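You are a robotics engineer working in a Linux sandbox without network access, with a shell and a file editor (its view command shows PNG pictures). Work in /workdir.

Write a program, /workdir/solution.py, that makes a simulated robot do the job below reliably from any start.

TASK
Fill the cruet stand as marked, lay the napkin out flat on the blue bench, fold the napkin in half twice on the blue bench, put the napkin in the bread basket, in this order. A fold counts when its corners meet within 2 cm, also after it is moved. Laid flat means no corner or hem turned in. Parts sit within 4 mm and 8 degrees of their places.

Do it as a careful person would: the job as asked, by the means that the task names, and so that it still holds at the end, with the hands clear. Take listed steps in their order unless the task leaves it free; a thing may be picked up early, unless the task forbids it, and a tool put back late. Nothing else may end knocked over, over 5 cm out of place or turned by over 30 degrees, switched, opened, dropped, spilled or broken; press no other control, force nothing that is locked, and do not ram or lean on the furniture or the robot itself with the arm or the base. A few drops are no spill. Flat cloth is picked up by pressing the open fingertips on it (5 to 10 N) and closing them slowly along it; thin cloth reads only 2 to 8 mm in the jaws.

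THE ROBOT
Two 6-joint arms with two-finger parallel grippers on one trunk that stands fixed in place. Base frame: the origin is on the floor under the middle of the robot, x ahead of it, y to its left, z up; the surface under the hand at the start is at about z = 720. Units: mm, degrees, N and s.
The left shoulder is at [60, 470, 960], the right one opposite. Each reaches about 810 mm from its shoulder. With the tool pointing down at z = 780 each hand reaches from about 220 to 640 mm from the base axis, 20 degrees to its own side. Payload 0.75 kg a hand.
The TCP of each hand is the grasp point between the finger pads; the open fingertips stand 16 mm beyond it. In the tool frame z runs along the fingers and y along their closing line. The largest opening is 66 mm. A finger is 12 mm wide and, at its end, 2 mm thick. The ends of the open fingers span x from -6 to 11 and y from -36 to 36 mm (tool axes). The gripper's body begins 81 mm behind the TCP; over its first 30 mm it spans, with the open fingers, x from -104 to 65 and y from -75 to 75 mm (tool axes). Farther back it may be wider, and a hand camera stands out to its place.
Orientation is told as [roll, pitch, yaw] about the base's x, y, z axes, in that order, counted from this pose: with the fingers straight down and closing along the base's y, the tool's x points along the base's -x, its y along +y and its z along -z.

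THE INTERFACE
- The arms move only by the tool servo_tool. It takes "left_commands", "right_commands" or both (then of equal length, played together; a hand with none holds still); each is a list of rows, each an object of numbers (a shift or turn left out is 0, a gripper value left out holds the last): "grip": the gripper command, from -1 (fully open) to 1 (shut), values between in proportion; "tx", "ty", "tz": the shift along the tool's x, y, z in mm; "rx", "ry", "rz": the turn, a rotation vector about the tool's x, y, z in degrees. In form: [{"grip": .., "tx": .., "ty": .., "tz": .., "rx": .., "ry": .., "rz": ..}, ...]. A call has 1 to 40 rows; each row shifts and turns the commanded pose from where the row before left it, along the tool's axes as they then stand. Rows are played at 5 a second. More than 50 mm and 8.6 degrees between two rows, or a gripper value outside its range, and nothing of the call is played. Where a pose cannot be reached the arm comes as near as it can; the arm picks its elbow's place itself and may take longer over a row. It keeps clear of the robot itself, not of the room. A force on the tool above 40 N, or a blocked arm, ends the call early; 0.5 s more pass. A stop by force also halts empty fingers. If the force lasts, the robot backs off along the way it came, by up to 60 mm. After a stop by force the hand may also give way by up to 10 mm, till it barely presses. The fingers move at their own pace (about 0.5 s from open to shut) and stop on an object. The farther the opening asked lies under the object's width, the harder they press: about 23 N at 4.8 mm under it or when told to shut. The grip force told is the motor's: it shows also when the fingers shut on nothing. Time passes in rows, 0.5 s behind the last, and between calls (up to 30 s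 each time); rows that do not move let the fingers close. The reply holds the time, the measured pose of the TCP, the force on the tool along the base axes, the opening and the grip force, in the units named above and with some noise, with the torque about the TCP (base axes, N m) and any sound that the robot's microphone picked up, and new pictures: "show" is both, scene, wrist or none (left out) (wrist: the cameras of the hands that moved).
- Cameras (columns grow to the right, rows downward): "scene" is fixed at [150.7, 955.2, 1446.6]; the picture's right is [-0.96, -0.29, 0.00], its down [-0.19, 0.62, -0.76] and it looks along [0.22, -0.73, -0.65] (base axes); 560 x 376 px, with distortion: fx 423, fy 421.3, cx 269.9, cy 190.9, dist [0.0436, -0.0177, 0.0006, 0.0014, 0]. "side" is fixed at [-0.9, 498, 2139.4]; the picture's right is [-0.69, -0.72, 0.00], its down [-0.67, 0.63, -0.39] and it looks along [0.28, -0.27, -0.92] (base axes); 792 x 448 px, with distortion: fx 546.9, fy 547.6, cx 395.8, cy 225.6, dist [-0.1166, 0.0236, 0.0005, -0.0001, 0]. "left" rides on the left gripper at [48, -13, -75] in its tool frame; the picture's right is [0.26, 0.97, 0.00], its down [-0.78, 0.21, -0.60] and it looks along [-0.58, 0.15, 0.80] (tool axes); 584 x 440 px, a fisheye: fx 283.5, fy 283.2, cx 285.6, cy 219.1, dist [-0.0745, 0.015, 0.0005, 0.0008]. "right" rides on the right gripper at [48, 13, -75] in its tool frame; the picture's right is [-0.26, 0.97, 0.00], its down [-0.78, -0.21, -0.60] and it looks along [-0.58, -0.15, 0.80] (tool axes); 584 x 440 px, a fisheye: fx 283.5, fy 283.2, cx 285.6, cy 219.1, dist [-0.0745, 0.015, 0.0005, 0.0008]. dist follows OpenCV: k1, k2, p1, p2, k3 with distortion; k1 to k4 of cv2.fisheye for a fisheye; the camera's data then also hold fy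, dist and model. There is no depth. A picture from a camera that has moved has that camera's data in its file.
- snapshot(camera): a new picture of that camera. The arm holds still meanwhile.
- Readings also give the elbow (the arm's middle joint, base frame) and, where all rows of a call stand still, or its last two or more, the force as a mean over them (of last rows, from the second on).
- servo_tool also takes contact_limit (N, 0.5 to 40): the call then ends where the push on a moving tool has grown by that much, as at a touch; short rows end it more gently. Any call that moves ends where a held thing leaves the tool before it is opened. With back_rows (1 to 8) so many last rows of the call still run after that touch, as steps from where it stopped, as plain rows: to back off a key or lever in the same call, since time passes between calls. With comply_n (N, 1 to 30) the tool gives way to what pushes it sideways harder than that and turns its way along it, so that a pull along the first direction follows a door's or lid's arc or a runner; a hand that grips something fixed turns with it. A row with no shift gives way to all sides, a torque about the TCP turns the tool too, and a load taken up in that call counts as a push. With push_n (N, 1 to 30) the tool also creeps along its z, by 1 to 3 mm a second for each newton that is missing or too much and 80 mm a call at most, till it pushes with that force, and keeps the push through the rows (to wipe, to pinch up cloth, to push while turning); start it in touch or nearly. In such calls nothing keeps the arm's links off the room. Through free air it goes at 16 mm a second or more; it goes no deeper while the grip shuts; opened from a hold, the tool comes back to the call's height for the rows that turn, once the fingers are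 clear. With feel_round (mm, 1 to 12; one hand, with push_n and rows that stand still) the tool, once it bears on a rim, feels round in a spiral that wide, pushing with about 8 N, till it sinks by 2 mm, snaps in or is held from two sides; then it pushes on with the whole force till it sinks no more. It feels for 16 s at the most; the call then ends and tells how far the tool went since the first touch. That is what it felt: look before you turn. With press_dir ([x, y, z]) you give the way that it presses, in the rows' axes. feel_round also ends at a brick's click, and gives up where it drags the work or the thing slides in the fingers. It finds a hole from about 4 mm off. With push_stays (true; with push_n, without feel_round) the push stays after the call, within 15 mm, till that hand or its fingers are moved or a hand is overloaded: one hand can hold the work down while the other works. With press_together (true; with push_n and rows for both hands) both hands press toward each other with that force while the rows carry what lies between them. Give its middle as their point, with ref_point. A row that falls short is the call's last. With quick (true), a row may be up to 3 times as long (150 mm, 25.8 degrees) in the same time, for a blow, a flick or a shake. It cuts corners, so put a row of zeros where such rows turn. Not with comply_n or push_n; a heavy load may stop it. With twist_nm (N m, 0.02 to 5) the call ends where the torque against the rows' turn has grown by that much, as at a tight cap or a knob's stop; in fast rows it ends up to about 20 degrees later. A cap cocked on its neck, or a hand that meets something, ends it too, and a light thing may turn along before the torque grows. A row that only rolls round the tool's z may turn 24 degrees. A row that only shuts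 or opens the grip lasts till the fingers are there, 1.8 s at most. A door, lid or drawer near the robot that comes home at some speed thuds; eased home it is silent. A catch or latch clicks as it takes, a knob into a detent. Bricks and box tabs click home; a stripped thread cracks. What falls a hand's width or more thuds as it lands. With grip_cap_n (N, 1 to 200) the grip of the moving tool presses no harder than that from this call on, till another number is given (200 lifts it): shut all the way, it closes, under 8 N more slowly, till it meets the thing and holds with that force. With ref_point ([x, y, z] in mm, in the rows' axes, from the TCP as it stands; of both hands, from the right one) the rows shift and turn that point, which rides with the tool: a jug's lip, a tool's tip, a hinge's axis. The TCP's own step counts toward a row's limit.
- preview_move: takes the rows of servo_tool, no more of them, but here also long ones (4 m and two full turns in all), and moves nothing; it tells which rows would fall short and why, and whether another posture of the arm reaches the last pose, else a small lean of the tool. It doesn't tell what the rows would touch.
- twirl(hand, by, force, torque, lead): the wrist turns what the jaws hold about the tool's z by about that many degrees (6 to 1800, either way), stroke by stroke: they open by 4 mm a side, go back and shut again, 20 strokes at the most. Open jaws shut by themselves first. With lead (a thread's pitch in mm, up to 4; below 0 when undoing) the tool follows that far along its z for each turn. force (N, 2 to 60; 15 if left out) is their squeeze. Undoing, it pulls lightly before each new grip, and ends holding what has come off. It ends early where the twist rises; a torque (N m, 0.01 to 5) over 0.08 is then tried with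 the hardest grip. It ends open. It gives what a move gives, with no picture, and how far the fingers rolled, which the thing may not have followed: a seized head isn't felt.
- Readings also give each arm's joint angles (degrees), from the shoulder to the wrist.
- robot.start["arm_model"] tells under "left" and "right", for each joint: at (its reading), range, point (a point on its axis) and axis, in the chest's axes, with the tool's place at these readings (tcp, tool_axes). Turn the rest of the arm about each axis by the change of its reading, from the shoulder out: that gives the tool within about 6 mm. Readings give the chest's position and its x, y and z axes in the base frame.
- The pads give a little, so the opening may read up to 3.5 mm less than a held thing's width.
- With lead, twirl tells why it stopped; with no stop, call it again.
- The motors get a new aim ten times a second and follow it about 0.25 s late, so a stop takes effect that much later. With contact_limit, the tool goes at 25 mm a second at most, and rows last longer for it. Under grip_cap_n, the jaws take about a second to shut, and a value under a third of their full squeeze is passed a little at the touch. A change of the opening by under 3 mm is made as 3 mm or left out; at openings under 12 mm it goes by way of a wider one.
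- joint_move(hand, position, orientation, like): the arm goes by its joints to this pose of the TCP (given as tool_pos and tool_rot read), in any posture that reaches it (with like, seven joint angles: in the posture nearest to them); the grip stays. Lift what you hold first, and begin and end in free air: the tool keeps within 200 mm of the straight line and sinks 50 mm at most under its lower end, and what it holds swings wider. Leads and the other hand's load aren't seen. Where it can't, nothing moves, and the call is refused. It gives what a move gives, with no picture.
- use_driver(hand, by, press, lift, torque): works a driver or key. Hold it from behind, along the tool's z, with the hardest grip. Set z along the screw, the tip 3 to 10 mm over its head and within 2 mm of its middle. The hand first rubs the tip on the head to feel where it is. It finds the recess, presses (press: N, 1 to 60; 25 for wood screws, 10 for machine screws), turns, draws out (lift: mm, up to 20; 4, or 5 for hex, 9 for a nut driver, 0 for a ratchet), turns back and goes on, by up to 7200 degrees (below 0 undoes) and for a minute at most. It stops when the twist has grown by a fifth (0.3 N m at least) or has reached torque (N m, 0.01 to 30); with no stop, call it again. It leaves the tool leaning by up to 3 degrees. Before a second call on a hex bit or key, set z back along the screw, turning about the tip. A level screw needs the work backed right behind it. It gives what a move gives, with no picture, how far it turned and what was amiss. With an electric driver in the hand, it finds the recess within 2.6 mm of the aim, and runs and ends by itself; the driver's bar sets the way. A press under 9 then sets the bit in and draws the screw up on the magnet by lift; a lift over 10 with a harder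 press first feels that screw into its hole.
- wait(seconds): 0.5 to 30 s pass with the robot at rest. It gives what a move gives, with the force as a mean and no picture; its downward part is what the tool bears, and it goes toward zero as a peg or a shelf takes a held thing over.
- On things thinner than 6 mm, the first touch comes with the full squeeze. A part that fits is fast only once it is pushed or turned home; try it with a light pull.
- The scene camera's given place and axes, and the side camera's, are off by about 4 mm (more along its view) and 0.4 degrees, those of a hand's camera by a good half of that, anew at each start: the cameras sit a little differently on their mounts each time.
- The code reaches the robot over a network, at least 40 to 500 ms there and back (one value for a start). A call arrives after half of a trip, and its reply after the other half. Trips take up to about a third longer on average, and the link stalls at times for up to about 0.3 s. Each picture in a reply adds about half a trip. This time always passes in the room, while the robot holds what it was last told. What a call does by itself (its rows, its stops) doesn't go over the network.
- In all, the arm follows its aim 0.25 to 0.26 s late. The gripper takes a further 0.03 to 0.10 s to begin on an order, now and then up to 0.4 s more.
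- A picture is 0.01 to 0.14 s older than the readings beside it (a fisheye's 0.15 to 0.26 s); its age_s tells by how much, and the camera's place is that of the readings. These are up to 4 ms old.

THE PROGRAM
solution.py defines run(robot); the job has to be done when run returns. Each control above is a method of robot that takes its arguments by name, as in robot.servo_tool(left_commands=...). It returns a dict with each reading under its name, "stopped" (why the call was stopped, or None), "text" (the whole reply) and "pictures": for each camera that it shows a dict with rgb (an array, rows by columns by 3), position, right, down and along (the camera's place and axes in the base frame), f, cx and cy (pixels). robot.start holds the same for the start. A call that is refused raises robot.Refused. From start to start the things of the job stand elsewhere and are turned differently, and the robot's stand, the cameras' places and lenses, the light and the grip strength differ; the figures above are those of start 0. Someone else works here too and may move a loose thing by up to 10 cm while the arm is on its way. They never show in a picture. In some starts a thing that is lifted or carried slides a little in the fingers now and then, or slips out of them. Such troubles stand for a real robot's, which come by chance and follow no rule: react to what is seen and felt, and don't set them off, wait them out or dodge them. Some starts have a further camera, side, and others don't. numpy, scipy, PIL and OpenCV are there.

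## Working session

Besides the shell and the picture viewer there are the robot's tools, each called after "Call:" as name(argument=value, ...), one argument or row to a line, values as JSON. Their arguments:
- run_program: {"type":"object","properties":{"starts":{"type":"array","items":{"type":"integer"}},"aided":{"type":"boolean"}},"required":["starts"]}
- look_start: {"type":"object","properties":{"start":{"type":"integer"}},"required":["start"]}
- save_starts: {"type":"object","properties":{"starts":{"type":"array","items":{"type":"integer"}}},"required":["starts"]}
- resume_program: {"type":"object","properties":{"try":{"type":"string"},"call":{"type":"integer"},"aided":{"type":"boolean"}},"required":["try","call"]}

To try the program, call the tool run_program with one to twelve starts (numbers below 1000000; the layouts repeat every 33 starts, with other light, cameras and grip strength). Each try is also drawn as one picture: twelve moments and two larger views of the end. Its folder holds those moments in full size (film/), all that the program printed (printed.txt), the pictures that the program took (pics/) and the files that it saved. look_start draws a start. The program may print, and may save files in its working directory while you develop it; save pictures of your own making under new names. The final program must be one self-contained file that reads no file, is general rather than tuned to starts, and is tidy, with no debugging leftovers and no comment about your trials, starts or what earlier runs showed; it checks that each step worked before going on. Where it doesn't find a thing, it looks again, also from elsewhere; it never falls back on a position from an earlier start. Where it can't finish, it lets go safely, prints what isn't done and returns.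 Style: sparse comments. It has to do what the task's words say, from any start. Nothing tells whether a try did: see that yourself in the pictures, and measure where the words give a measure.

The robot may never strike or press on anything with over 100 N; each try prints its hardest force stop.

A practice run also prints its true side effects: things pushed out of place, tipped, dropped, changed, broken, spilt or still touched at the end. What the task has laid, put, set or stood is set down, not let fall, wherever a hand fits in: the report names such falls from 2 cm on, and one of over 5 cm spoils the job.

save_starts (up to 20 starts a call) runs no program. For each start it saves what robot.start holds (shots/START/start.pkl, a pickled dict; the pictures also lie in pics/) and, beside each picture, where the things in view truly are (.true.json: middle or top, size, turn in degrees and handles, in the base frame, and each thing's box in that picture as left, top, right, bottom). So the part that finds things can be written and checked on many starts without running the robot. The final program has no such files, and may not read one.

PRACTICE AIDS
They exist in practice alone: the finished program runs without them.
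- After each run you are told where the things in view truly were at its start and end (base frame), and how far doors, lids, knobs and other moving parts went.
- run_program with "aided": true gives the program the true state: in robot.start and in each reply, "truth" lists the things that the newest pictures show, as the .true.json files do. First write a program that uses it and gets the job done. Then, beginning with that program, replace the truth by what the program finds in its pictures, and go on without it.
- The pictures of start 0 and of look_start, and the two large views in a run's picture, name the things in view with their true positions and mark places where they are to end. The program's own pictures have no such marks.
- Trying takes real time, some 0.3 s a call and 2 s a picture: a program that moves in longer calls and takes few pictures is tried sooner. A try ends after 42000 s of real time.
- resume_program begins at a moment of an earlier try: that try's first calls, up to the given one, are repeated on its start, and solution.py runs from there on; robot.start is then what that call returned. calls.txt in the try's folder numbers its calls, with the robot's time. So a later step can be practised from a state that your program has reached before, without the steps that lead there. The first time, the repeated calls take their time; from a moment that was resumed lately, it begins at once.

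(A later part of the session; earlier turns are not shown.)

```bash
cd /workdir/dev; cat parts/10_base.py parts/20_stand.py
```

```text
"""Fills the cruet stand, spreads the napkin, folds it twice and lays it in the bread basket."""
import functools
import itertools

import cv2
import numpy as np
from scipy import ndimage
from scipy.optimize import least_squares
from scipy.spatial import cKDTree
from scipy.spatial.transform import Rotation

BENCH_Z = 720.0
UP = np.array([0.0, 0.0, 1.0])
SOFTNESS = np.array([0.33, 0.2, 0.15, 0.4, 0.4, 0.4])  # degrees a newton metre
TOOL_DOWN = np.diag([-1.0, 1.0, -1.0])


class Unfinished(Exception):
    pass


# ---------------------------------------------------------------- geometry

def turn(vector):
    return Rotation.from_rotvec(np.radians(vector)).as_matrix()


def turn_of(matrix):
    return np.degrees(Rotation.from_matrix(matrix).as_rotvec())


def about_z(angle):
    c, s = np.cos(np.radians(angle)), np.sin(np.radians(angle))
    return np.array([[c, -s, 0], [s, c, 0], [0, 0, 1.0]])


def about_y(angle):
    c, s = np.cos(np.radians(angle)), np.sin(np.radians(angle))
    return np.array([[c, 0, s], [0, 1.0, 0], [-s, 0, c]])


def tool_axes(angles):
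    roll, pitch, yaw = angles
    c, s = np.cos(np.radians(roll)), np.sin(np.radians(roll))
    return about_z(yaw) @ about_y(pitch) @ np.array([[1.0, 0, 0], [0, c, -s], [0, s, c]]) @ TOOL_DOWN


def tool_angles(axes):
    return Rotation.from_matrix(axes @ TOOL_DOWN).as_euler("xyz", degrees=True)


def wrap(angle):
    return (angle + 180) % 360 - 180


def norm(vector):
    return np.linalg.norm(vector, axis=-1)


def unit(vector):
    vector = np.asarray(vector, float)
    return vector / (norm(vector)[..., None] + 1e-12)


def heading(vector):
    return np.degrees(np.arctan2(vector[1], vector[0]))


def toward(angle):
    return np.array([np.cos(np.radians(angle)), np.sin(np.radians(angle))])


def at_height(points, z):
    points = np.asarray(points, float)[..., :2]
    return np.concatenate([points, np.full(points.shape[:-1] + (1,), z)], -1)


def raised(pose, height):
    return np.asarray(pose, float) + [0, 0, height, 0, 0, 0]


# ---------------------------------------------------------------- cameras

class View:
    """A picture with its camera's pose; a hand's picture follows that arm's calibration."""

    def __init__(self, picture, arm=None):
        self.rgb = np.asarray(picture["rgb"])
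        self.focal = np.array([picture["f"], picture.get("fy", picture["f"])], float)
        self.middle = np.array([picture["cx"], picture["cy"]], float)
        self.dist = np.array(picture.get("dist", np.zeros(5)), float)
        self.fisheye = picture.get("model") == "fisheye"
        axes = np.array([picture["right"], picture["down"], picture["along"]], float).T
        self.told = np.array(picture["position"], float), Rotation.from_matrix(axes).as_matrix()
        self.arm = arm
        self.position, self.axes = self.told
        if arm:
            self.joints, self.width = arm.joints.copy(), arm.width
            self.told_tool = arm.forward(self.joints)
            self.update()

    def pose_with(self, errors):
        p0, r0 = self.told_tool
        p1, r1 = self.arm.frame(self.joints, errors)
        return (p1 + r1 @ (r0.T @ (self.told[0] - p0) + errors[6:9]),
                r1 @ turn(errors[9:12]) @ r0.T @ self.told[1])

    def update(self):
        if self.arm:
            self.position, self.axes = self.pose_with(self.arm.errors)
            self.tool = self.arm.frame(self.joints)
        return self

    def project(self, points, pose=None):
        position, axes = pose or (self.position, self.axes)
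        local = (np.asarray(points, float) - position) @ axes
        xy, z, k = local[..., :2], local[..., 2:], self.dist
        if self.fisheye:
            radius = norm(xy)[..., None] + 1e-9
            angle = np.minimum(np.arctan2(radius, z), 1.6)
            s = angle ** 2
            flat = xy / radius * angle * (1 + s * (k[0] + s * (k[1] + s * (k[2] + s * k[3]))))
        else:
            xy = np.clip(xy / np.maximum(z, 1), -1.6, 1.6)
            s = np.sum(xy ** 2, -1, keepdims=True)
            flat = (xy * (1 + s * (k[0] + s * (k[1] + s * k[4])))
                    + 2 * xy.prod(-1, keepdims=True) * k[[2, 3]] + (s + 2 * xy ** 2) * k[[3, 2]])
        return flat * self.focal + self.middle

    def rays(self, pixels):
        flat = (np.asarray(pixels, float) - self.middle) / self.focal
        k, seen = self.dist, norm(flat)[..., None] + 1e-9
        true = seen
        for _ in range(8):
            s = true ** 2
            true = seen / (1 + s * (k[0] + s * (k[1] + (s * (k[2] + s * k[3]) if self.fisheye else 0))))
        angle = true if self.fisheye else np.arctan(true)
        return np.concatenate([flat / seen * np.sin(angle), np.cos(angle)], -1) @ self.axes.T

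    def on_plane(self, pixels, z):
        rays = self.rays(pixels)
        return self.position + rays * ((z - self.position[2]) / np.minimum(rays[..., 2:], -1e-3))


def sample(image, pixels, border=0):
    grid = np.asarray(pixels, np.float32)
    shape = grid.shape[:-1]
    count = int(np.prod(shape))
    flat = np.zeros((-(-count // 1024) * 1024, 2), np.float32)
    flat[:count] = grid.reshape(-1, 2)
    values = cv2.remap(image, flat.reshape(-1, 1024, 2), None, cv2.INTER_LINEAR, borderValue=(border,) * 4)
    return values.reshape((-1,) + image.shape[2:])[:count].reshape(shape + image.shape[2:])


def disc(radius):
    return cv2.getStructuringElement(cv2.MORPH_ELLIPSE, (2 * int(radius) + 1,) * 2)


class Grid:
    """A level raster: rows run along x, columns along y."""

    def __init__(self, low, high, step):
        self.low, self.step = np.array(low, float), step
        self.shape = tuple(np.ceil((np.array(high) - self.low) / step).astype(int))
        self.points = self.point(np.stack(np.indices(self.shape), -1))

    def point(self, cell):
        return self.low + np.asarray(cell) * self.step

    def cell(self, point):
        return (np.asarray(point)[..., :2] - self.low) / self.step

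    def read(self, image, points, border=0):
        return sample(image, self.cell(points)[..., ::-1], border)


# ---------------------------------------------------------------- arms

class Arm:
    """Poses are true ones, as [x, y, z, roll, pitch, yaw] with the yaw not wrapped."""

    def __init__(self, start, name):
        self.name, self.side = name, 1 if name == "left" else -1
        model, used = start["arm_model"][name], [0, 1, 3, 4, 5, 6]
        points = np.array(model["point"])[used] + start["chest position"]
        self.shoulder = points[1]
        self.upper, self.fore = norm(points[2] - points[1]), norm(points[4] - points[2])
        self.hand = norm(np.array(model["tcp"]) + start["chest position"] - points[4])
        self.crank = np.degrees(np.arccos(self.fore / self.upper))
        self.limits = np.array(model["range"])[used]
        self.errors = np.zeros(15)  # joint zeros, the camera's shift and turn on its mount, the shoulder's shift
        self.grip = -1.0
        self.read(start)
        self.command = self.joints - self.lag(self.joints)[0]
        self.goal = self.pose()

    def read(self, reply):
        self.force = np.array(reply[self.name + "_force"], float)
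        self.width = reply[self.name + "_grip_width"]
        told = np.array(reply[self.name + "_joint angles"], float)[[0, 1, 3, 4, 5, 6]]
        fine = self.inverse(np.array(reply[self.name + "_tool_pos"]),
                            tool_axes(reply[self.name + "_tool_rot"]), told)[0]
        self.joints = fine if np.abs(fine - told).max() < 0.5 else told

    def forward(self, q):
        base = about_z(-self.side * q[0])
        fore = base @ about_y(q[1] + q[2])
        axes = fore @ about_z(-self.side * q[3]) @ about_y(q[4]) @ about_z(-self.side * q[5])
        elbow = self.shoulder + self.upper * (base @ about_y(q[1] + self.crank))[:, 2]
        return elbow + self.fore * fore[:, 2] + self.hand * axes[:, 2], axes

    def inverse(self, position, axes, near):
        """Joint angles for a pose, and how many degrees the elbow is from being stretched."""
        wrist = position - self.hand * axes[:, 2] - self.shoulder
        span, azimuth = norm(wrist), heading(wrist)
        cosine = (span ** 2 - self.upper ** 2 - self.fore ** 2) / (2 * self.upper * self.fore)
        bend = np.arccos(np.clip(cosine, -1, 1))
        lift = np.degrees(np.arctan2(norm(wrist[:2]), wrist[2])
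                          - np.arctan2(self.fore * np.sin(bend), self.upper + self.fore * np.cos(bend)))
        bend = np.degrees(bend)
        rest = (about_z(azimuth) @ about_y(lift + bend)).T @ axes
        first, last = heading(rest[:, 2]), heading([-rest[2, 0], rest[2, 1]])
        middle = np.degrees(np.arccos(np.clip(rest[2, 2], -1, 1)))
        options = np.array([[-self.side * azimuth, lift - self.crank, bend + self.crank,
                             -self.side * (first + flip), middle * (1 - flip / 90), -self.side * (last + flip)]
                            for flip in (0, 180)])
        options = near + wrap(options - near)
        q = options[np.argmin(np.abs(options - near)[:, 3:].sum(1))]
        return q, bend - 10 if cosine < 1 else -10 - 100 * (cosine - 1)

    def posture(self, pose):
        """The usual joint angles for a pose, with the wrist bent downward and its roll told by the yaw."""
        roll = self.side * (pose[5] - heading(pose[:2] - self.shoulder[:2]))
        q, spare = self.solve(pose, np.array([0, 0, 90, 0, 80, roll]))
        return q, min(spare, q[4] - 12, 100 - abs(q[3]))

    def frame(self, joints=None, errors=None):
        errors = self.errors if errors is None else errors
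        position, axes = self.forward((self.joints if joints is None else joints) + errors[:6])
        return position + errors[12:], axes

    def solve(self, pose, near):
        """The readings at which the tool truly has this pose, and how many degrees the joints have to spare."""
        q, spare = self.inverse(pose[:3] - self.errors[12:], tool_axes(pose[3:]), near + self.errors[:6])
        q = q - self.errors[:6]
        return q, min(spare, (q - self.limits[:, 0]).min(), (self.limits[:, 1] - q).min(), q[2] - self.crank - 10)

    def pose(self):
        position, axes = self.frame()
        angles = tool_angles(axes)
        expected = self.side * (self.joints[5] - self.joints[0])
        angles[2] = expected + wrap(angles[2] - expected)
        return np.r_[position, angles]

    def lag(self, q):
        """How far the soft joints sag from their command, and how far friction lets them trail it."""
        sines = np.sin(np.radians([q[1] + self.crank, q[1] + q[2], q[1] + q[2] + q[4]]))
        elbow = 3.0 * sines[1] + 0.65 * sines[2]
        shoulder = 5.4 * sines[0] + elbow
        return (np.array([0, 0.2 * shoulder, 0.12 * elbow, 0, 0, 0]),
                np.array([0.18, 0.5 + 0.11 * abs(shoulder), 0.45, 0.15, 0.25, 0.18]))

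    def give(self, force):
        """How far a force on the fingers shifts and turns the tool."""
        here, axes = self.frame()
        slopes = np.array([self.frame(self.joints + step)[0] - here for step in np.eye(6)])
        there, bent = self.frame(self.joints + SOFTNESS * (slopes @ force) * 0.0573)
        return np.r_[there - here, wrap(tool_angles(bent) - tool_angles(axes))]

    def drag(self):
        """Where each joint stands in its friction band: 1 when it is being drawn upward, -1 downward."""
        sag, friction = self.lag(self.joints)
        return (self.command + sag - self.joints) / friction

    def assume(self, drag):
        sag, friction = self.lag(self.joints)
        self.command = self.joints - sag + drag * friction

    def rows(self, poses, grips):
        """Servo rows that lead through the poses; with each, its joint command and how the joints then move."""
        q, drag = self.joints, np.clip(self.drag(), -1, 1)
        position, axes = self.forward(self.command)
        rows, states, run = [], [], np.zeros(6)
        for pose, grip in zip(poses, grips):
            step = self.solve(pose, q)[0] - q
            q, drag = q + step, np.clip(drag + step / 0.06, -1, 1)
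            run = np.where(run * step > 0, run, 0) + step
            sag, friction = self.lag(q)
            aim, aim_axes = self.forward(q - sag + drag * friction)
            shift, twist = axes.T @ (aim - position), turn_of(axes.T @ aim_axes)
            shift, twist = shift * min(1, 49.5 / (norm(shift) + 1e-9)), twist * min(1, 8.5 / (norm(twist) + 1e-9))
            position, axes = position + axes @ shift, axes @ turn(twist)
            rows.append(dict(zip(("tx", "ty", "tz", "rx", "ry", "rz", "grip"), map(float, [*shift, *twist, grip]))))
            states.append((self.inverse(position, axes, q)[0], run))
        return rows, states


def grip_for(width):
    return float(np.clip(1 - width / 33.0, -1, 1))


class Rig:
    def __init__(self, robot):
        self.robot = robot
        self.left, self.right = Arm(robot.start, "left"), Arm(robot.start, "right")
        self.arms = [self.left, self.right]
        self.fixed = [name for name in ("side", "scene") if name in robot.start["pictures"]]

    def other(self, arm):
        return self.right if arm is self.left else self.left

    def note(self, reply):
        self.reply = reply
        for arm in self.arms:
            arm.read(reply)
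        return reply["stopped"]

    def play(self, paths, grips=None, pressing=False, **options):
        """Plays equally long lists of poses, one a row; returns why it was stopped, or None."""
        count = len(next(iter(paths.values())))
        size = -(-count // -(-count // 40))
        for first in range(0, count, size):
            commands, states = {}, {}
            for arm, path in paths.items():
                values = np.broadcast_to((grips or {}).get(arm, arm.grip), count)[first:first + size]
                commands[arm.name + "_commands"], states[arm] = arm.rows(path[first:first + size], values)
                arm.grip = float(values[-1])
            stopped = self.note(self.robot.servo_tool(**commands, **options))
            for arm, path in paths.items():
                (arm.command, run), arm.goal = states[arm][-1], np.array(path[first:first + size][-1])
                if stopped:
                    arm.command, arm.goal = arm.joints - arm.lag(arm.joints)[0], arm.pose()
                elif not pressing:
                    known = np.where(np.abs(run) > 1, np.sign(run), 0)
                    arm.assume(np.clip(arm.drag(), np.where(known > 0, 0.8, -1.2), np.where(known < 0, -0.8, 1.2)))
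            if stopped:
                return stopped
        return None

    def move(self, routes, speed=170, grips=None, **options):
        """Moves the arms together along straight lines through their waypoints."""
        routes = {arm: np.vstack([arm.goal, np.atleast_2d(route)]) for arm, route in routes.items()}
        paths = {arm: [] for arm in routes}
        for leg in range(len(next(iter(routes.values()))) - 1):
            steps = np.array([route[leg + 1] - route[leg] for route in routes.values()])
            count = int(max(norm(steps[:, :3]).max() / (speed / 5), norm(steps[:, 3:]).max() / 7)) + 1
            for (arm, route), step in zip(routes.items(), steps):
                paths[arm] += [route[leg] + step * (k + 1) / count for k in range(count)]
        return self.play(paths, grips, **options)

    def travel(self, routes, speed=170, grips=None):
        stopped = self.move(routes, speed, grips)
        if stopped:
            raise Unfinished("an arm was stopped on its way: " + stopped)

    def settle(self, arms, within=1.0, tries=4):
        for _ in range(tries):
            off = [arm for arm in arms if norm(arm.pose()[:3] - arm.goal[:3]) > within]
            if not off:
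                break
            self.play({arm: [arm.goal] for arm in off})

    def set_grip(self, grips, rows=2, **options):
        commands = {}
        for arm, grip in grips.items():
            commands[arm.name + "_commands"] = [{"grip": float(g)} for g in np.linspace(arm.grip, grip, rows + 1)[1:]]
            arm.grip = grip
        return self.note(self.robot.servo_tool(**commands, **options))

    def wait(self, seconds):
        self.note(self.robot.wait(seconds=seconds))

    def look(self, camera):
        arm = camera if isinstance(camera, Arm) else None
        name = arm.name if arm else camera
        return View(self.robot.snapshot(camera=name)["pictures"][name], arm)


# ---------------------------------------------------------------- seeing: edges and masks

def finger_outline(width, sign):
    """Cross-sections of one finger in the tool frame."""
    levels = [(16, -2, 10, 2), (0, -3, 12, 8), (-25, -9, 18, 15), (-50, -15, 27, 22), (-72, -28, 25, 24)]
    return [np.array([[x, sign * (width / 2 + y), z] for x in (x0, x1) for y in (-1, thick)], float)
            for z, x0, x1, thick in levels]


def paint_hull(mask, view, points):
    pixels = np.clip(view.project(points), -2000, 2000)
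    cv2.fillConvexPoly(mask, cv2.convexHull(np.round(pixels).astype(np.int32)), 1)


def blind(view, margin=6):
    """Where a picture shows the hand's own fingers, or nothing."""
    mask = np.zeros(view.rgb.shape[:2], np.uint8)
    if view.arm:
        position, axes = view.tool
        for sign in (1, -1):
            sections = finger_outline(view.width, sign)
            for a, b in zip(sections, sections[1:]):
                steps = np.linspace(a, b, 4)
                for k in range(3):
                    paint_hull(mask, view, steps[k:k + 2].reshape(-1, 3) @ axes.T + position)
        mask[norm(np.stack(np.indices(mask.shape)[::-1], -1) - view.middle) > view.focal[0]] = 1
        mask[int(view.middle[1] + 0.62 * view.focal[1]):] = 1
        mask = cv2.dilate(mask, disc(margin))
    mask[:2] = mask[-2:] = mask[:, :2] = mask[:, -2:] = 1
    return mask


def edge_normals(view, points, tangents, outward, pose=None):
    pixels = view.project(points, pose)
    along = view.project(points + 0.5 * tangents, pose) - pixels
    normals = unit(along[..., ::-1] * [1, -1])
    side = np.sum(normals * (view.project(points + 0.5 * outward, pose) - pixels), -1)
    return pixels, normals * np.sign(side)[..., None]


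def nearest_edges(image, pixels, normals, reach, strength):
    """The strongest step near each pixel along its normal; strength turns colour steps into a number."""
    offsets = np.arange(-reach - 1, reach + 1.01, 0.5)
    values = sample(image, pixels[:, None] + normals[:, None] * offsets[:, None])
    steps, offsets = strength(values[:, :-2] - values[:, 2:]), offsets[1:-1]
    best = np.argmax((steps * np.exp(-0.5 * (offsets / reach) ** 2))[:, 1:-1], 1) + 1
    a, b, c = (steps[np.arange(len(best)), best + k] for k in (-1, 0, 1))
    shift = offsets[best] + 0.5 * np.clip(0.5 * (a - c) / np.minimum(a - 2 * b + c, -1e-6), -1, 1)
    return pixels + normals * shift[:, None], b


def smooth(view, sigma=0.7):
    return cv2.GaussianBlur(view.rgb.astype(np.float32), (0, 0), sigma)


def circle(count):
    angles = np.linspace(0, 2 * np.pi, count, endpoint=False)
    return np.stack([np.cos(angles), np.sin(angles), np.zeros(count)], -1)


# ---------------------------------------------------------------- the cruet stand

STAND_HALF = np.array([85.0, 70.0])
STAND_TOP = BENCH_Z + 28
WELL_FLOOR = BENCH_Z + 7
HANDLE = np.array([0.0, 28.0])
HANDLE_TOP = BENCH_Z + 156
# The wells as they are marked, with the lettering upright: OLIO, ACETO; SALE, STECCHINI, PEPE.
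WELLS = {"oil flask": (-43, 28, 26), "vinegar flask": (43, 28, 26),
         "salt shaker": (-56, -36, 18), "toothpick pot": (0, -36, 18), "pepper shaker": (56, -36, 18)}


def stand_edges():
    points, normals = [], []
    for x, y, radius in WELLS.values():
        ring = circle(int(radius * 1.3))
        points.append([x, y, 0] + radius * ring)
        normals.append(-ring)
    wells = sum(map(len, points))
    for axis, sign in itertools.product((0, 1), (1, -1)):
        side = np.zeros((30, 3))
        side[:, 1 - axis] = np.linspace(-0.92, 0.92, 30) * STAND_HALF[1 - axis]
        side[:, axis] = sign * STAND_HALF[axis]
        points.append(side)
        normals.append(np.tile(sign * np.eye(3)[axis], (30, 1)))
    points = np.vstack(points)
    return points, np.vstack(normals), np.arange(len(points)) < wells


def on_stand(stand, points):
    """From the stand's frame, whose origin is the middle of its top, to the base frame."""
    return np.asarray(points, float) @ about_z(stand[2]).T + [stand[0], stand[1], STAND_TOP]


def stand_pattern(yaw, step):
    reach = int(125 / step)
    local = (np.stack(np.indices((2 * reach + 1,) * 2), -1) - reach) * step @ about_z(yaw)[:2, :2]
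    outside = (np.abs(local) - STAND_HALF).max(-1)
    pattern = (outside < 0).astype(np.float32)
    for x, y, radius in WELLS.values():
        pattern[norm(local - [x, y]) < radius] = 0.35
    weight = (outside < 14).astype(np.float32)
    return pattern, weight


def stand_guesses(view, around=None, hidden=None):
    """Likely [x, y, yaw] of the stand in one picture, best first."""
    step = 3.0
    grid = Grid((30, -250), (820, 820), step) if around is None else Grid(around[:2] - 175, around[:2] + 175, step)
    pixels = view.project(at_height(grid.points, STAND_TOP))
    wood = sample(smooth(view) @ np.float32([0.8, 0.5, -0.55]), pixels)
    seen = (sample(blind(view) if hidden is None else hidden, pixels, 1) == 0).astype(np.float32)
    guesses = []
    for yaw in np.arange(0, 360, 6.0) if around is None else around[2] + np.arange(-9, 10, 3):
        pattern, weight = stand_pattern(yaw, step)
        n, f, ff, t, tt, ft = (cv2.matchTemplate(a, b * weight, cv2.TM_CCORR) for a, b in [
            (seen, 1), (wood * seen, 1), (wood ** 2 * seen, 1),
            (seen, pattern), (seen, pattern ** 2), (wood * seen, pattern)])
        n = np.maximum(n, 1)
        spread = np.maximum(ff - f * f / n, 100 * n) * np.maximum(tt - t * t / n, 0.05 * n)
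        score = (ft - f * t / n) / np.sqrt(spread) * np.minimum(1, n / weight.sum() + 0.3)
        cell = np.unravel_index(np.argmax(score), score.shape)
        guesses.append((score[cell], np.r_[grid.point(np.array(cell) + len(pattern) // 2), yaw]))
    guesses.sort(key=lambda guess: -guess[0])
    kept = []
    for score, guess in guesses:
        if score > 0.35 and all(abs(wrap(guess[2] - other[2])) > 30 for other in kept):
            kept.append(guess)
    return kept[:3]


class Sighting:
    """A camera's pose in the stand's frame, fitted to the edges of the stand's top."""

    def __init__(self, view, stand, hidden=None, reaches=(8, 6, 4, 3, 2, 2)):
        self.view = view
        hidden = blind(view) if hidden is None else hidden
        points, normals, in_well = stand_edges()
        image = smooth(view)
        channels = np.where(in_well[:, None], [0.45, 0.55, 0.0], [1.0, 0.2, -0.4])
        position = about_z(-stand[2]) @ (view.position - on_stand(stand, np.zeros(3)))
        axes = about_z(-stand[2]) @ view.axes
        prior = np.array([80, 80, 80, 40, 40, 40, 4.0])
        fit = np.zeros(7)
        self.count = self.share = 0

        def pose(x):
            return position + x[:3], turn(x[3:6]) @ axes

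        for reach in reaches:
            pixels, across = edge_normals(view, points, np.cross(normals, UP), normals, pose(fit))
            found, step = nearest_edges(image, pixels, across, reach, lambda d: np.einsum("nkc,nc->nk", d, channels))
            shown = sample(hidden, pixels, 1) == 0
            good = shown & (step > 3)
            if good.sum() < 40:
                return

            def misfit(x):
                gaps = np.sum((view.project(points[good], pose(x)) - found[good]) * across[good], 1)
                return np.r_[gaps + x[6], x / prior]

            result = least_squares(misfit, fit, loss="cauchy", f_scale=reach / 6, max_nfev=12)
            fit = result.x
        close = np.abs(result.fun[:-7]) < 0.7
        self.count = int(close.sum())
        self.share = min((close & (in_well[good] == kind)).sum() / max((shown & (in_well == kind)).sum(), 12)
                         for kind in (True, False))
        self.position, self.axes = pose(fit)
        spread = np.linalg.inv(result.jac.T @ result.jac)[:6, :6] * 0.45 ** 2
        self.whiten = np.linalg.inv(np.linalg.cholesky(spread + np.diag([0.3] * 3 + [0.06] * 3) ** 2))

    def sure(self):
        return self.count >= 70 and self.share > 0.55

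    def stand(self):
        """Where the stand is by this picture alone."""
        axes = self.view.axes @ self.axes.T
        middle = self.view.on_plane(self.view.project(np.zeros(3), (self.position, self.axes)), STAND_TOP)
        return np.r_[middle[:2], heading(axes[:, 0])]

    def misfit(self, errors, stand):
        position, axes = self.view.pose_with(errors)
        back = about_z(-stand[2])
        return self.whiten @ np.r_[back @ (position - on_stand(stand, np.zeros(3))) - self.position,
                                   turn_of(back @ axes @ self.axes.T)]


def sight_stand(view, around=None, hidden=None):
    """Looks for the stand near where it was, then anywhere."""
    for guesses in ([lambda: [around], lambda: stand_guesses(view, around, hidden)] if around is not None else []) + [
            lambda: stand_guesses(view, None, hidden)]:
        sightings = [sighting for sighting in (Sighting(view, guess, hidden) for guess in guesses()) if sighting.sure()]
        if sightings:
            return max(sightings, key=lambda sighting: sighting.count)
    return None


class Calibration:
    """Fits the arms' joint zeros and camera mounts, and the stand's place, to all sightings of the stand."""

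    PRIOR = np.array([2, 1, 1, 4, 3, 4, 1.8, 1.8, 1.8, 0.25, 0.25, 0.25, 8, 8, 3])

    def __init__(self, arms):
        self.arms, self.sightings, self.places = arms, [], []

    @property
    def stand(self):
        return self.places[-1] if self.places else None

    def add(self, sighting):
        """Returns whether the stand turned out to have been moved."""
        known = sum(old.view.arm is sighting.view.arm for old, _ in self.sightings)
        seen = sighting.stand()
        limits = (6, 2.5) if known >= 5 else (30, 6) if known >= 2 else (90, 15)
        same = [norm(seen[:2] - place[:2]) < limits[0] and abs(wrap(seen[2] - place[2])) < limits[1]
                for place in self.places]
        moved = not any(same[-1:])
        if moved and len(same) > 1 and same[-2]:
            self.places.pop()
            self.sightings = [entry for entry in self.sightings if entry[1] < len(self.places)]
        elif moved:
            self.places.append(seen)
        self.sightings.append((sighting, len(self.places) - 1))
        self.solve()
        return moved

    def solve(self):
        state = np.r_[np.concatenate([arm.errors for arm in self.arms]), np.ravel(self.places)]
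        prior = np.r_[np.tile(self.PRIOR ** -2.0, 2), np.zeros(len(state) - 30)]
        for again in range(3):
            matrix, slope = np.diag(prior + 1e-6), prior * state
            for sighting, place in self.sightings:
                used = np.r_[15 * self.arms.index(sighting.view.arm) + np.arange(15), 30 + 3 * place + np.arange(3)]
                x = state[used]
                misfit = sighting.misfit(x[:15], x[15:])
                if not hasattr(sighting, "slopes") or np.abs(sighting.at - x).max() > 1:
                    sighting.at = x
                    sighting.slopes = np.array([sighting.misfit(y[:15], y[15:]) - misfit
                                                for y in x + 0.01 * np.eye(18)]).T / 0.01
                weight = 1 / (1 + misfit @ misfit / 25) if again or sighting is not self.sightings[-1][0] else 1
                matrix[np.ix_(used, used)] += weight * sighting.slopes.T @ sighting.slopes
                slope[used] += weight * sighting.slopes.T @ misfit
            state = state - np.linalg.solve(matrix, slope)
        for k, arm in enumerate(self.arms):
            arm.errors = state[15 * k:15 * k + 15]
            arm.goal = arm.pose()
        self.places = list(state[30:].reshape(-1, 3))
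```

```bash
cd /workdir/dev; cat parts/30_room.py parts/50_survey.py parts/60_napkin.py
```

```text
# ---------------------------------------------------------------- clearance

TIP = 16.0
DECK_EDGE, DECK_TOP = 181.0, 838.0
BASKET_HALF, BASKET_FLOOR, BASKET_RIM = 125.0, BENCH_Z + 6, BENCH_Z + 30


def box_surface(x, y, z, step):
    axes = [np.linspace(a, b, int(abs(b - a) / step) + 2) for a, b in (x, y, z)]
    points = np.stack(np.meshgrid(*axes, indexing="ij"), -1)
    inner = np.zeros(points.shape[:3], bool)
    inner[1:-1, 1:-1, 1:-1] = True
    return points[~inner]


@functools.lru_cache(None)
def hand_shape(side, width):
    """Points on the gripper in the tool frame."""
    parts = [box_surface((-28, 25), (-75, 75), (-97, -72), 14),
             box_surface((25, 65), (-26 * side, 0), (-92, -68), 14),
             box_surface((-117, -40), (-28, 28), (-137, -93), 16),
             box_surface((-40, 25), (-25, 25), (-225, -97), 20)]
    for sign, z in itertools.product((1, -1), np.linspace(-72, TIP, 12)):
        low, high, thick = (np.interp(z, (-72, -50, -25, 0, TIP), values)
                            for values in ((-28, -24, -17, -8, -6), (28, 28, 20, 13, 11), (24, 22, 15, 8, 3)))
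        parts.append([[x, sign * (width / 2 + y), z] for x in np.linspace(low, high, 4) for y in (0, thick)])
    return np.vstack(parts)


def hand_points(arm, pose, width):
    return hand_shape(arm.side, int(width)) @ tool_axes(pose[3:]).T + pose[:3]


def link_points(arm, pose):
    """Points along the middles of the forearm and the upper arm."""
    q = arm.posture(pose)[0] + arm.errors[:6]
    elbow = arm.shoulder + arm.upper * (about_z(-arm.side * q[0]) @ about_y(q[1] + arm.crank))[:, 2]
    wrist = pose[:3] - arm.hand * tool_axes(pose[3:])[:, 2]
    return np.vstack([np.linspace(wrist, elbow, 12), np.linspace(elbow, arm.shoulder, 8)[1:5]])


def outside(*depths):
    """The distance from a solid, given how far a point lies beyond each of its perpendicular bounds."""
    depths = np.stack(np.broadcast_arrays(*depths), -1)
    return norm(np.maximum(depths, 0)) + np.minimum(depths.max(-1), 0)


def from_post(points, xy, radius, top):
    return outside(norm(points[..., :2] - xy[:2]) - radius, points[..., 2] - top)


def from_block(points, place, half, top):
    local = np.abs((points[..., :2] - place[:2]) @ about_z(place[2])[:2, :2]) - half
    return outside(local[..., 0], local[..., 1], points[..., 2] - top)


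def from_stand(points, stand):
    local = (points - on_stand(stand, np.r_[HANDLE, 0])) @ about_z(stand[2])
    ring = outside(np.abs(local[..., 0]) - 3, norm(local[..., 1:] - [0, HANDLE_TOP - 21 - STAND_TOP]) - 22)
    return np.minimum.reduce([from_block(points, stand, STAND_HALF, STAND_TOP), ring,
                              from_post(points, on_stand(stand, np.r_[HANDLE, 0]), 4, HANDLE_TOP - 20)])


class Room:
    """What is known to stand on and around the bench."""

    def __init__(self, calibration):
        self.calibration = calibration
        self.ledge, self.basket, self.posts = None, None, {}

    def gap(self, points, without=()):
        x, z = points[..., 0], points[..., 2]
        gaps = [outside(x - DECK_EDGE, z - DECK_TOP, DECK_TOP - 52 - z)]
        if self.ledge:
            gaps.append(self.ledge + 0.6 * np.maximum(z - BENCH_Z - 60, 0) - x)
        if self.basket is not None and "basket" not in without:
            gaps.append(np.maximum(from_block(points, self.basket, BASKET_HALF, BASKET_RIM),
                                   -from_block(points, self.basket, BASKET_HALF - 14, 2000)))
        if "stand" not in without:
            gaps.append(from_stand(points, self.calibration.stand))
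        for name, (xy, steps) in self.posts.items():
            if name not in without:
                gaps += [from_post(points, xy, radius, top) for radius, top in steps]
        return np.minimum.reduce(gaps)

    def clearance(self, arm, pose, width, without=()):
        points = hand_points(arm, pose, width)
        body = points[(points - pose[:3]) @ tool_axes(pose[3:])[:, 2] < -25]
        return min(self.gap(points, without).min(), body[:, 2].min() - BENCH_Z,
                   self.gap(link_points(arm, pose), without).min() - 30)


def between_hands(arms, poses, width):
    clouds = [(hand_points(arm, pose, width), link_points(arm, pose)) for arm, pose in zip(arms, poses)]
    return min(cKDTree(a).query(b)[0].min() - 30 * (i + j) - 4
               for (i, a), (j, b) in itertools.product(enumerate(clouds[0]), enumerate(clouds[1])))


def tip_of(pose):
    return pose[:3] + TIP * tool_axes(pose[3:])[:, 2]


def tipped(tip, axes, yaw):
    """The pose with the fingertips at a point, its yaw near the given one."""
    angles = tool_angles(axes)
    angles[2] = yaw + wrap(angles[2] - yaw)
    return np.r_[tip - TIP * axes[:, 2], angles]


def leaning(arm, tip, yaw, spare=5):
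    """Fingers down at a point, leaning outward as far as the reach asks."""
    outward = unit(np.r_[tip[:2] - arm.shoulder[:2], 0])
    for tilt in range(0, 46 if tip[2] < BENCH_Z + 60 else 70, 3):
        pose = tipped(tip, turn(tilt * np.cross(outward, UP)) @ tool_axes([0, 0, yaw]), yaw)
        if in_reach(arm, pose, spare):
            break
    return pose


# ---------------------------------------------------------------- looking around

def camera_on_tool(arm):
    """The hand camera's place, and the middle of its free field of view, in the tool frame."""
    return np.array([48.0, -13.0 * arm.side, -75.0]), unit([-0.2, 0.05 * arm.side, 0.98])


def viewpoint(arm, target, yaw, slant, distance):
    """The pose from which the hand's camera sees the target along a ray that leans toward yaw."""
    place, ray = camera_on_tool(arm)
    angles = np.array([0.0, 11.5 - slant, yaw])
    return np.r_[np.asarray(target) - tool_axes(angles) @ (place + distance * ray), angles]


def aimed(arm, wrist, target, roll):
    """The pose with the wrist at this point and the camera on the target, rolled about its line of sight."""
    place, axes = camera_on_tool(arm)[0] + [0, 0, arm.hand], TOOL_DOWN
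    for _ in range(8):
        line = unit(target - wrist - axes @ place)
        yaw = heading((target - wrist)[:2])
        level = about_z(yaw) @ about_y(11.5 - np.degrees(np.arctan2(line[:2] @ toward(yaw), -line[2])))
        axes = turn(roll * line) @ level @ TOOL_DOWN
    return np.r_[wrist + arm.hand * axes[:, 2], tool_angles(axes)]


def in_reach(arm, poses, spare=8):
    return all(arm.posture(pose)[1] > spare for pose in np.atleast_2d(poses))


class Survey:
    def __init__(self, rig):
        self.rig, self.calibration = rig, Calibration(rig.arms)

    def parking(self, arm):
        return np.array([380, arm.side * 520, 1080, 0, 0, 0.0])

    def go(self, arm, pose, floor=930):
        """To a pose high over the bench, rising first where the hand is low."""
        route = [pose]
        if arm.goal[2] < min(floor, pose[2]) - 5:
            route.insert(0, within_reach(arm, raised(arm.goal, min(floor, pose[2]) - arm.goal[2])))
        self.rig.travel({arm: route}, speed=220)

    def park(self, arm):
        self.go(arm, self.parking(arm))

    def see(self, arm, pose):
        self.go(arm, pose)
        return self.rig.look(arm)

    def see_stand(self, view, hidden=None):
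        sighting = sight_stand(view, self.calibration.stand, hidden)
        if sighting:
            self.calibration.add(sighting)
        return sighting

    def find_stand(self):
        left = self.rig.left
        for x, y in [(320, 330), (320, 130), (320, 530), (500, 330), (500, 130), (500, 530)]:
            view = self.see(left, viewpoint(left, [x, y, STAND_TOP], 0, 11.5 + (x - 320) / 12, 400))
            if self.see_stand(view):
                return view
        raise Unfinished("the cruet stand was not found")

    def calibrate(self, arm, poses, wanted):
        """Sees the stand in several postures."""
        views, seen = [], 0
        for pose in poses:
            if seen < wanted and in_reach(arm, pose, 8):
                views.append(self.see(arm, pose))
                seen += self.see_stand(views[-1]) is not None
        if seen < 4:
            raise Unfinished("the %s hand could not see the cruet stand" % arm.name)
        return views

    def middle(self):
        return on_stand(self.calibration.stand, np.zeros(3))

    def near_poses(self, arm):
        for yaw, slant, distance in [(80, 30, 300), (140, 15, 280), (20, 0, 270), (-60, 35, 320), (-120, 25, 300),
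                                     (-170, 35, 380), (-90, 5, 270), (-30, 20, 300), (40, 20, 300)]:
            options = [viewpoint(arm, self.middle(), yaw, slant + more, distance + farther)
                       for farther in range(0, 301, 30) for more in (0, 8, 16, 24, -10)]
            yield from [pose for pose in options if in_reach(arm, pose, 15) and pose[2] > 915 and pose[0] > 215][:1]

    def far_poses(self, arm):
        for azimuth, radius, z, roll in [(62, 540, 1130, 0), (68, 560, 1080, 40), (52, 560, 1090, 30),
                                         (45, 550, 1080, -25), (55, 500, 1170, -45), (66, 560, 1070, -30),
                                         (66, 500, 1200, 20), (56, 570, 1060, 0), (60, 530, 1140, 45)]:
            wrist = np.r_[arm.shoulder[:2] + radius * toward(azimuth), z]
            yield aimed(arm, wrist, self.middle(), roll)

    def calibrate_both(self):
        left, right = self.rig.arms
        self.park(right)
        views = [self.find_stand()]
        self.park(left)
        self.calibrate(right, self.far_poses(right), 6)
        self.park(right)
        return views + self.calibrate(left, self.near_poses(left), 7)

    def sweep(self):
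        """Pictures of the bench around the stand."""
        left, views = self.rig.left, []
        for x, across, yaw in [(400, 160, 30), (560, 130, 0), (620, -130, -15), (450, -170, -45)]:
            target = [x, self.calibration.stand[1] + across, BENCH_Z]
            pose = viewpoint(left, target, yaw, 28, 400)
            views.append(self.see(left, within_reach(left, np.r_[max(pose[0], 290), pose[1:]])))
        return views


def within_reach(arm, pose, spare=10):
    """The pose, drawn toward the shoulder as far as needed."""
    inward = np.r_[unit(arm.shoulder[:2] - pose[:2]), np.zeros(4)]
    for back in range(0, 300, 10):
        if in_reach(arm, pose + back * inward, spare):
            return pose + back * inward
    return pose


# ---------------------------------------------------------------- seeing the napkin

def hues(rgb):
    """Redness against green, and warmth against blue."""
    r, g, b = np.moveaxis(rgb, -1, 0) + 4
    return (r - g) / (r + g), (r - b) / (r + b), (g - b) / (g + b)


def spread_out(values, known, sigma):
    """Fills a raster from its known cells."""
    known = known.astype(np.float32)
    blur = lambda image: cv2.GaussianBlur(image, (0, 0), sigma)
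    return (blur(values * known) + 1e-3 * np.median(values[known > 0])) / (blur(known) + 1e-3)


def cloth_in(view, grid, room, z):
    """For each cell: whether this picture shows cloth there, and whether it shows the cell at all."""
    points = at_height(grid.points, z)
    pixels = view.project(points)
    rgb = sample(smooth(view, 0.5), pixels)
    hidden = blind(view, 4)
    paint_hull(hidden, view, on_stand(room.calibration.stand, box_surface((-85, 85), (-70, 70), (-28, 0), 200)))
    for xy, steps in room.posts.values():
        paint_hull(hidden, view, np.vstack([at_height(xy[:2] + (r + 3) * circle(12)[:, :2], h)
                                            for r, top in steps for h in (BENCH_Z, top)]))
    shown = (sample(hidden, pixels, 1) == 0) & (points[..., 0] < room.ledge - 4)
    red, warm, yellow = hues(rgb)
    checks = shown & (red > 0.24) & (yellow < 0.4 * red) & (rgb[..., 0] > 45)
    checks = cv2.morphologyEx(checks.astype(np.uint8), cv2.MORPH_OPEN, disc(2 / grid.step))
    if checks.sum() * grid.step ** 2 < 200:
        return np.zeros(grid.shape, bool), shown
    distance = ndimage.distance_transform_edt(checks == 0) * grid.step
    near = shown & (distance < 18) & (warm > -0.08)
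    whites = near & (red < np.percentile(red[near], 25))
    white, tint = np.median(warm[whites]), np.median(yellow[whites])
    bench = spread_out(warm, shown & (distance > 30) & (warm < white - 0.03), 12 / grid.step)
    cloth = shown & (distance < 45) & (warm > (white + bench) / 2) & (yellow < tint + 0.06 + 0.3 * np.maximum(red, 0))
    return cloth, shown


class Napkin:
    """The napkin's outline on the bench, from pictures taken at different places."""

    def __init__(self, views, room, z=BENCH_Z + 3):
        self.grid = grid = Grid((150, -480), (780, 520), 1.0)
        self.views = views
        masks, shown = np.array([cloth_in(view, grid, room, z) for view in views]).transpose(1, 0, 2, 3)
        mask = (masks.any(0) & (masks | ~shown).all(0)).astype(np.uint8)
        mask = cv2.morphologyEx(cv2.morphologyEx(mask, cv2.MORPH_CLOSE, disc(2)), cv2.MORPH_OPEN, disc(2))
        contours = cv2.findContours(mask, cv2.RETR_EXTERNAL, cv2.CHAIN_APPROX_NONE)[0]
        self.area = max(map(cv2.contourArea, contours), default=0)
        if self.area:
            contour = max(contours, key=cv2.contourArea)
            self.mask = cv2.drawContours(np.zeros_like(mask), [contour], 0, 1, -1)
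            self.outline = grid.point(contour[:, 0, ::-1])
            self.middle = grid.points[self.mask > 0].mean(0)
```

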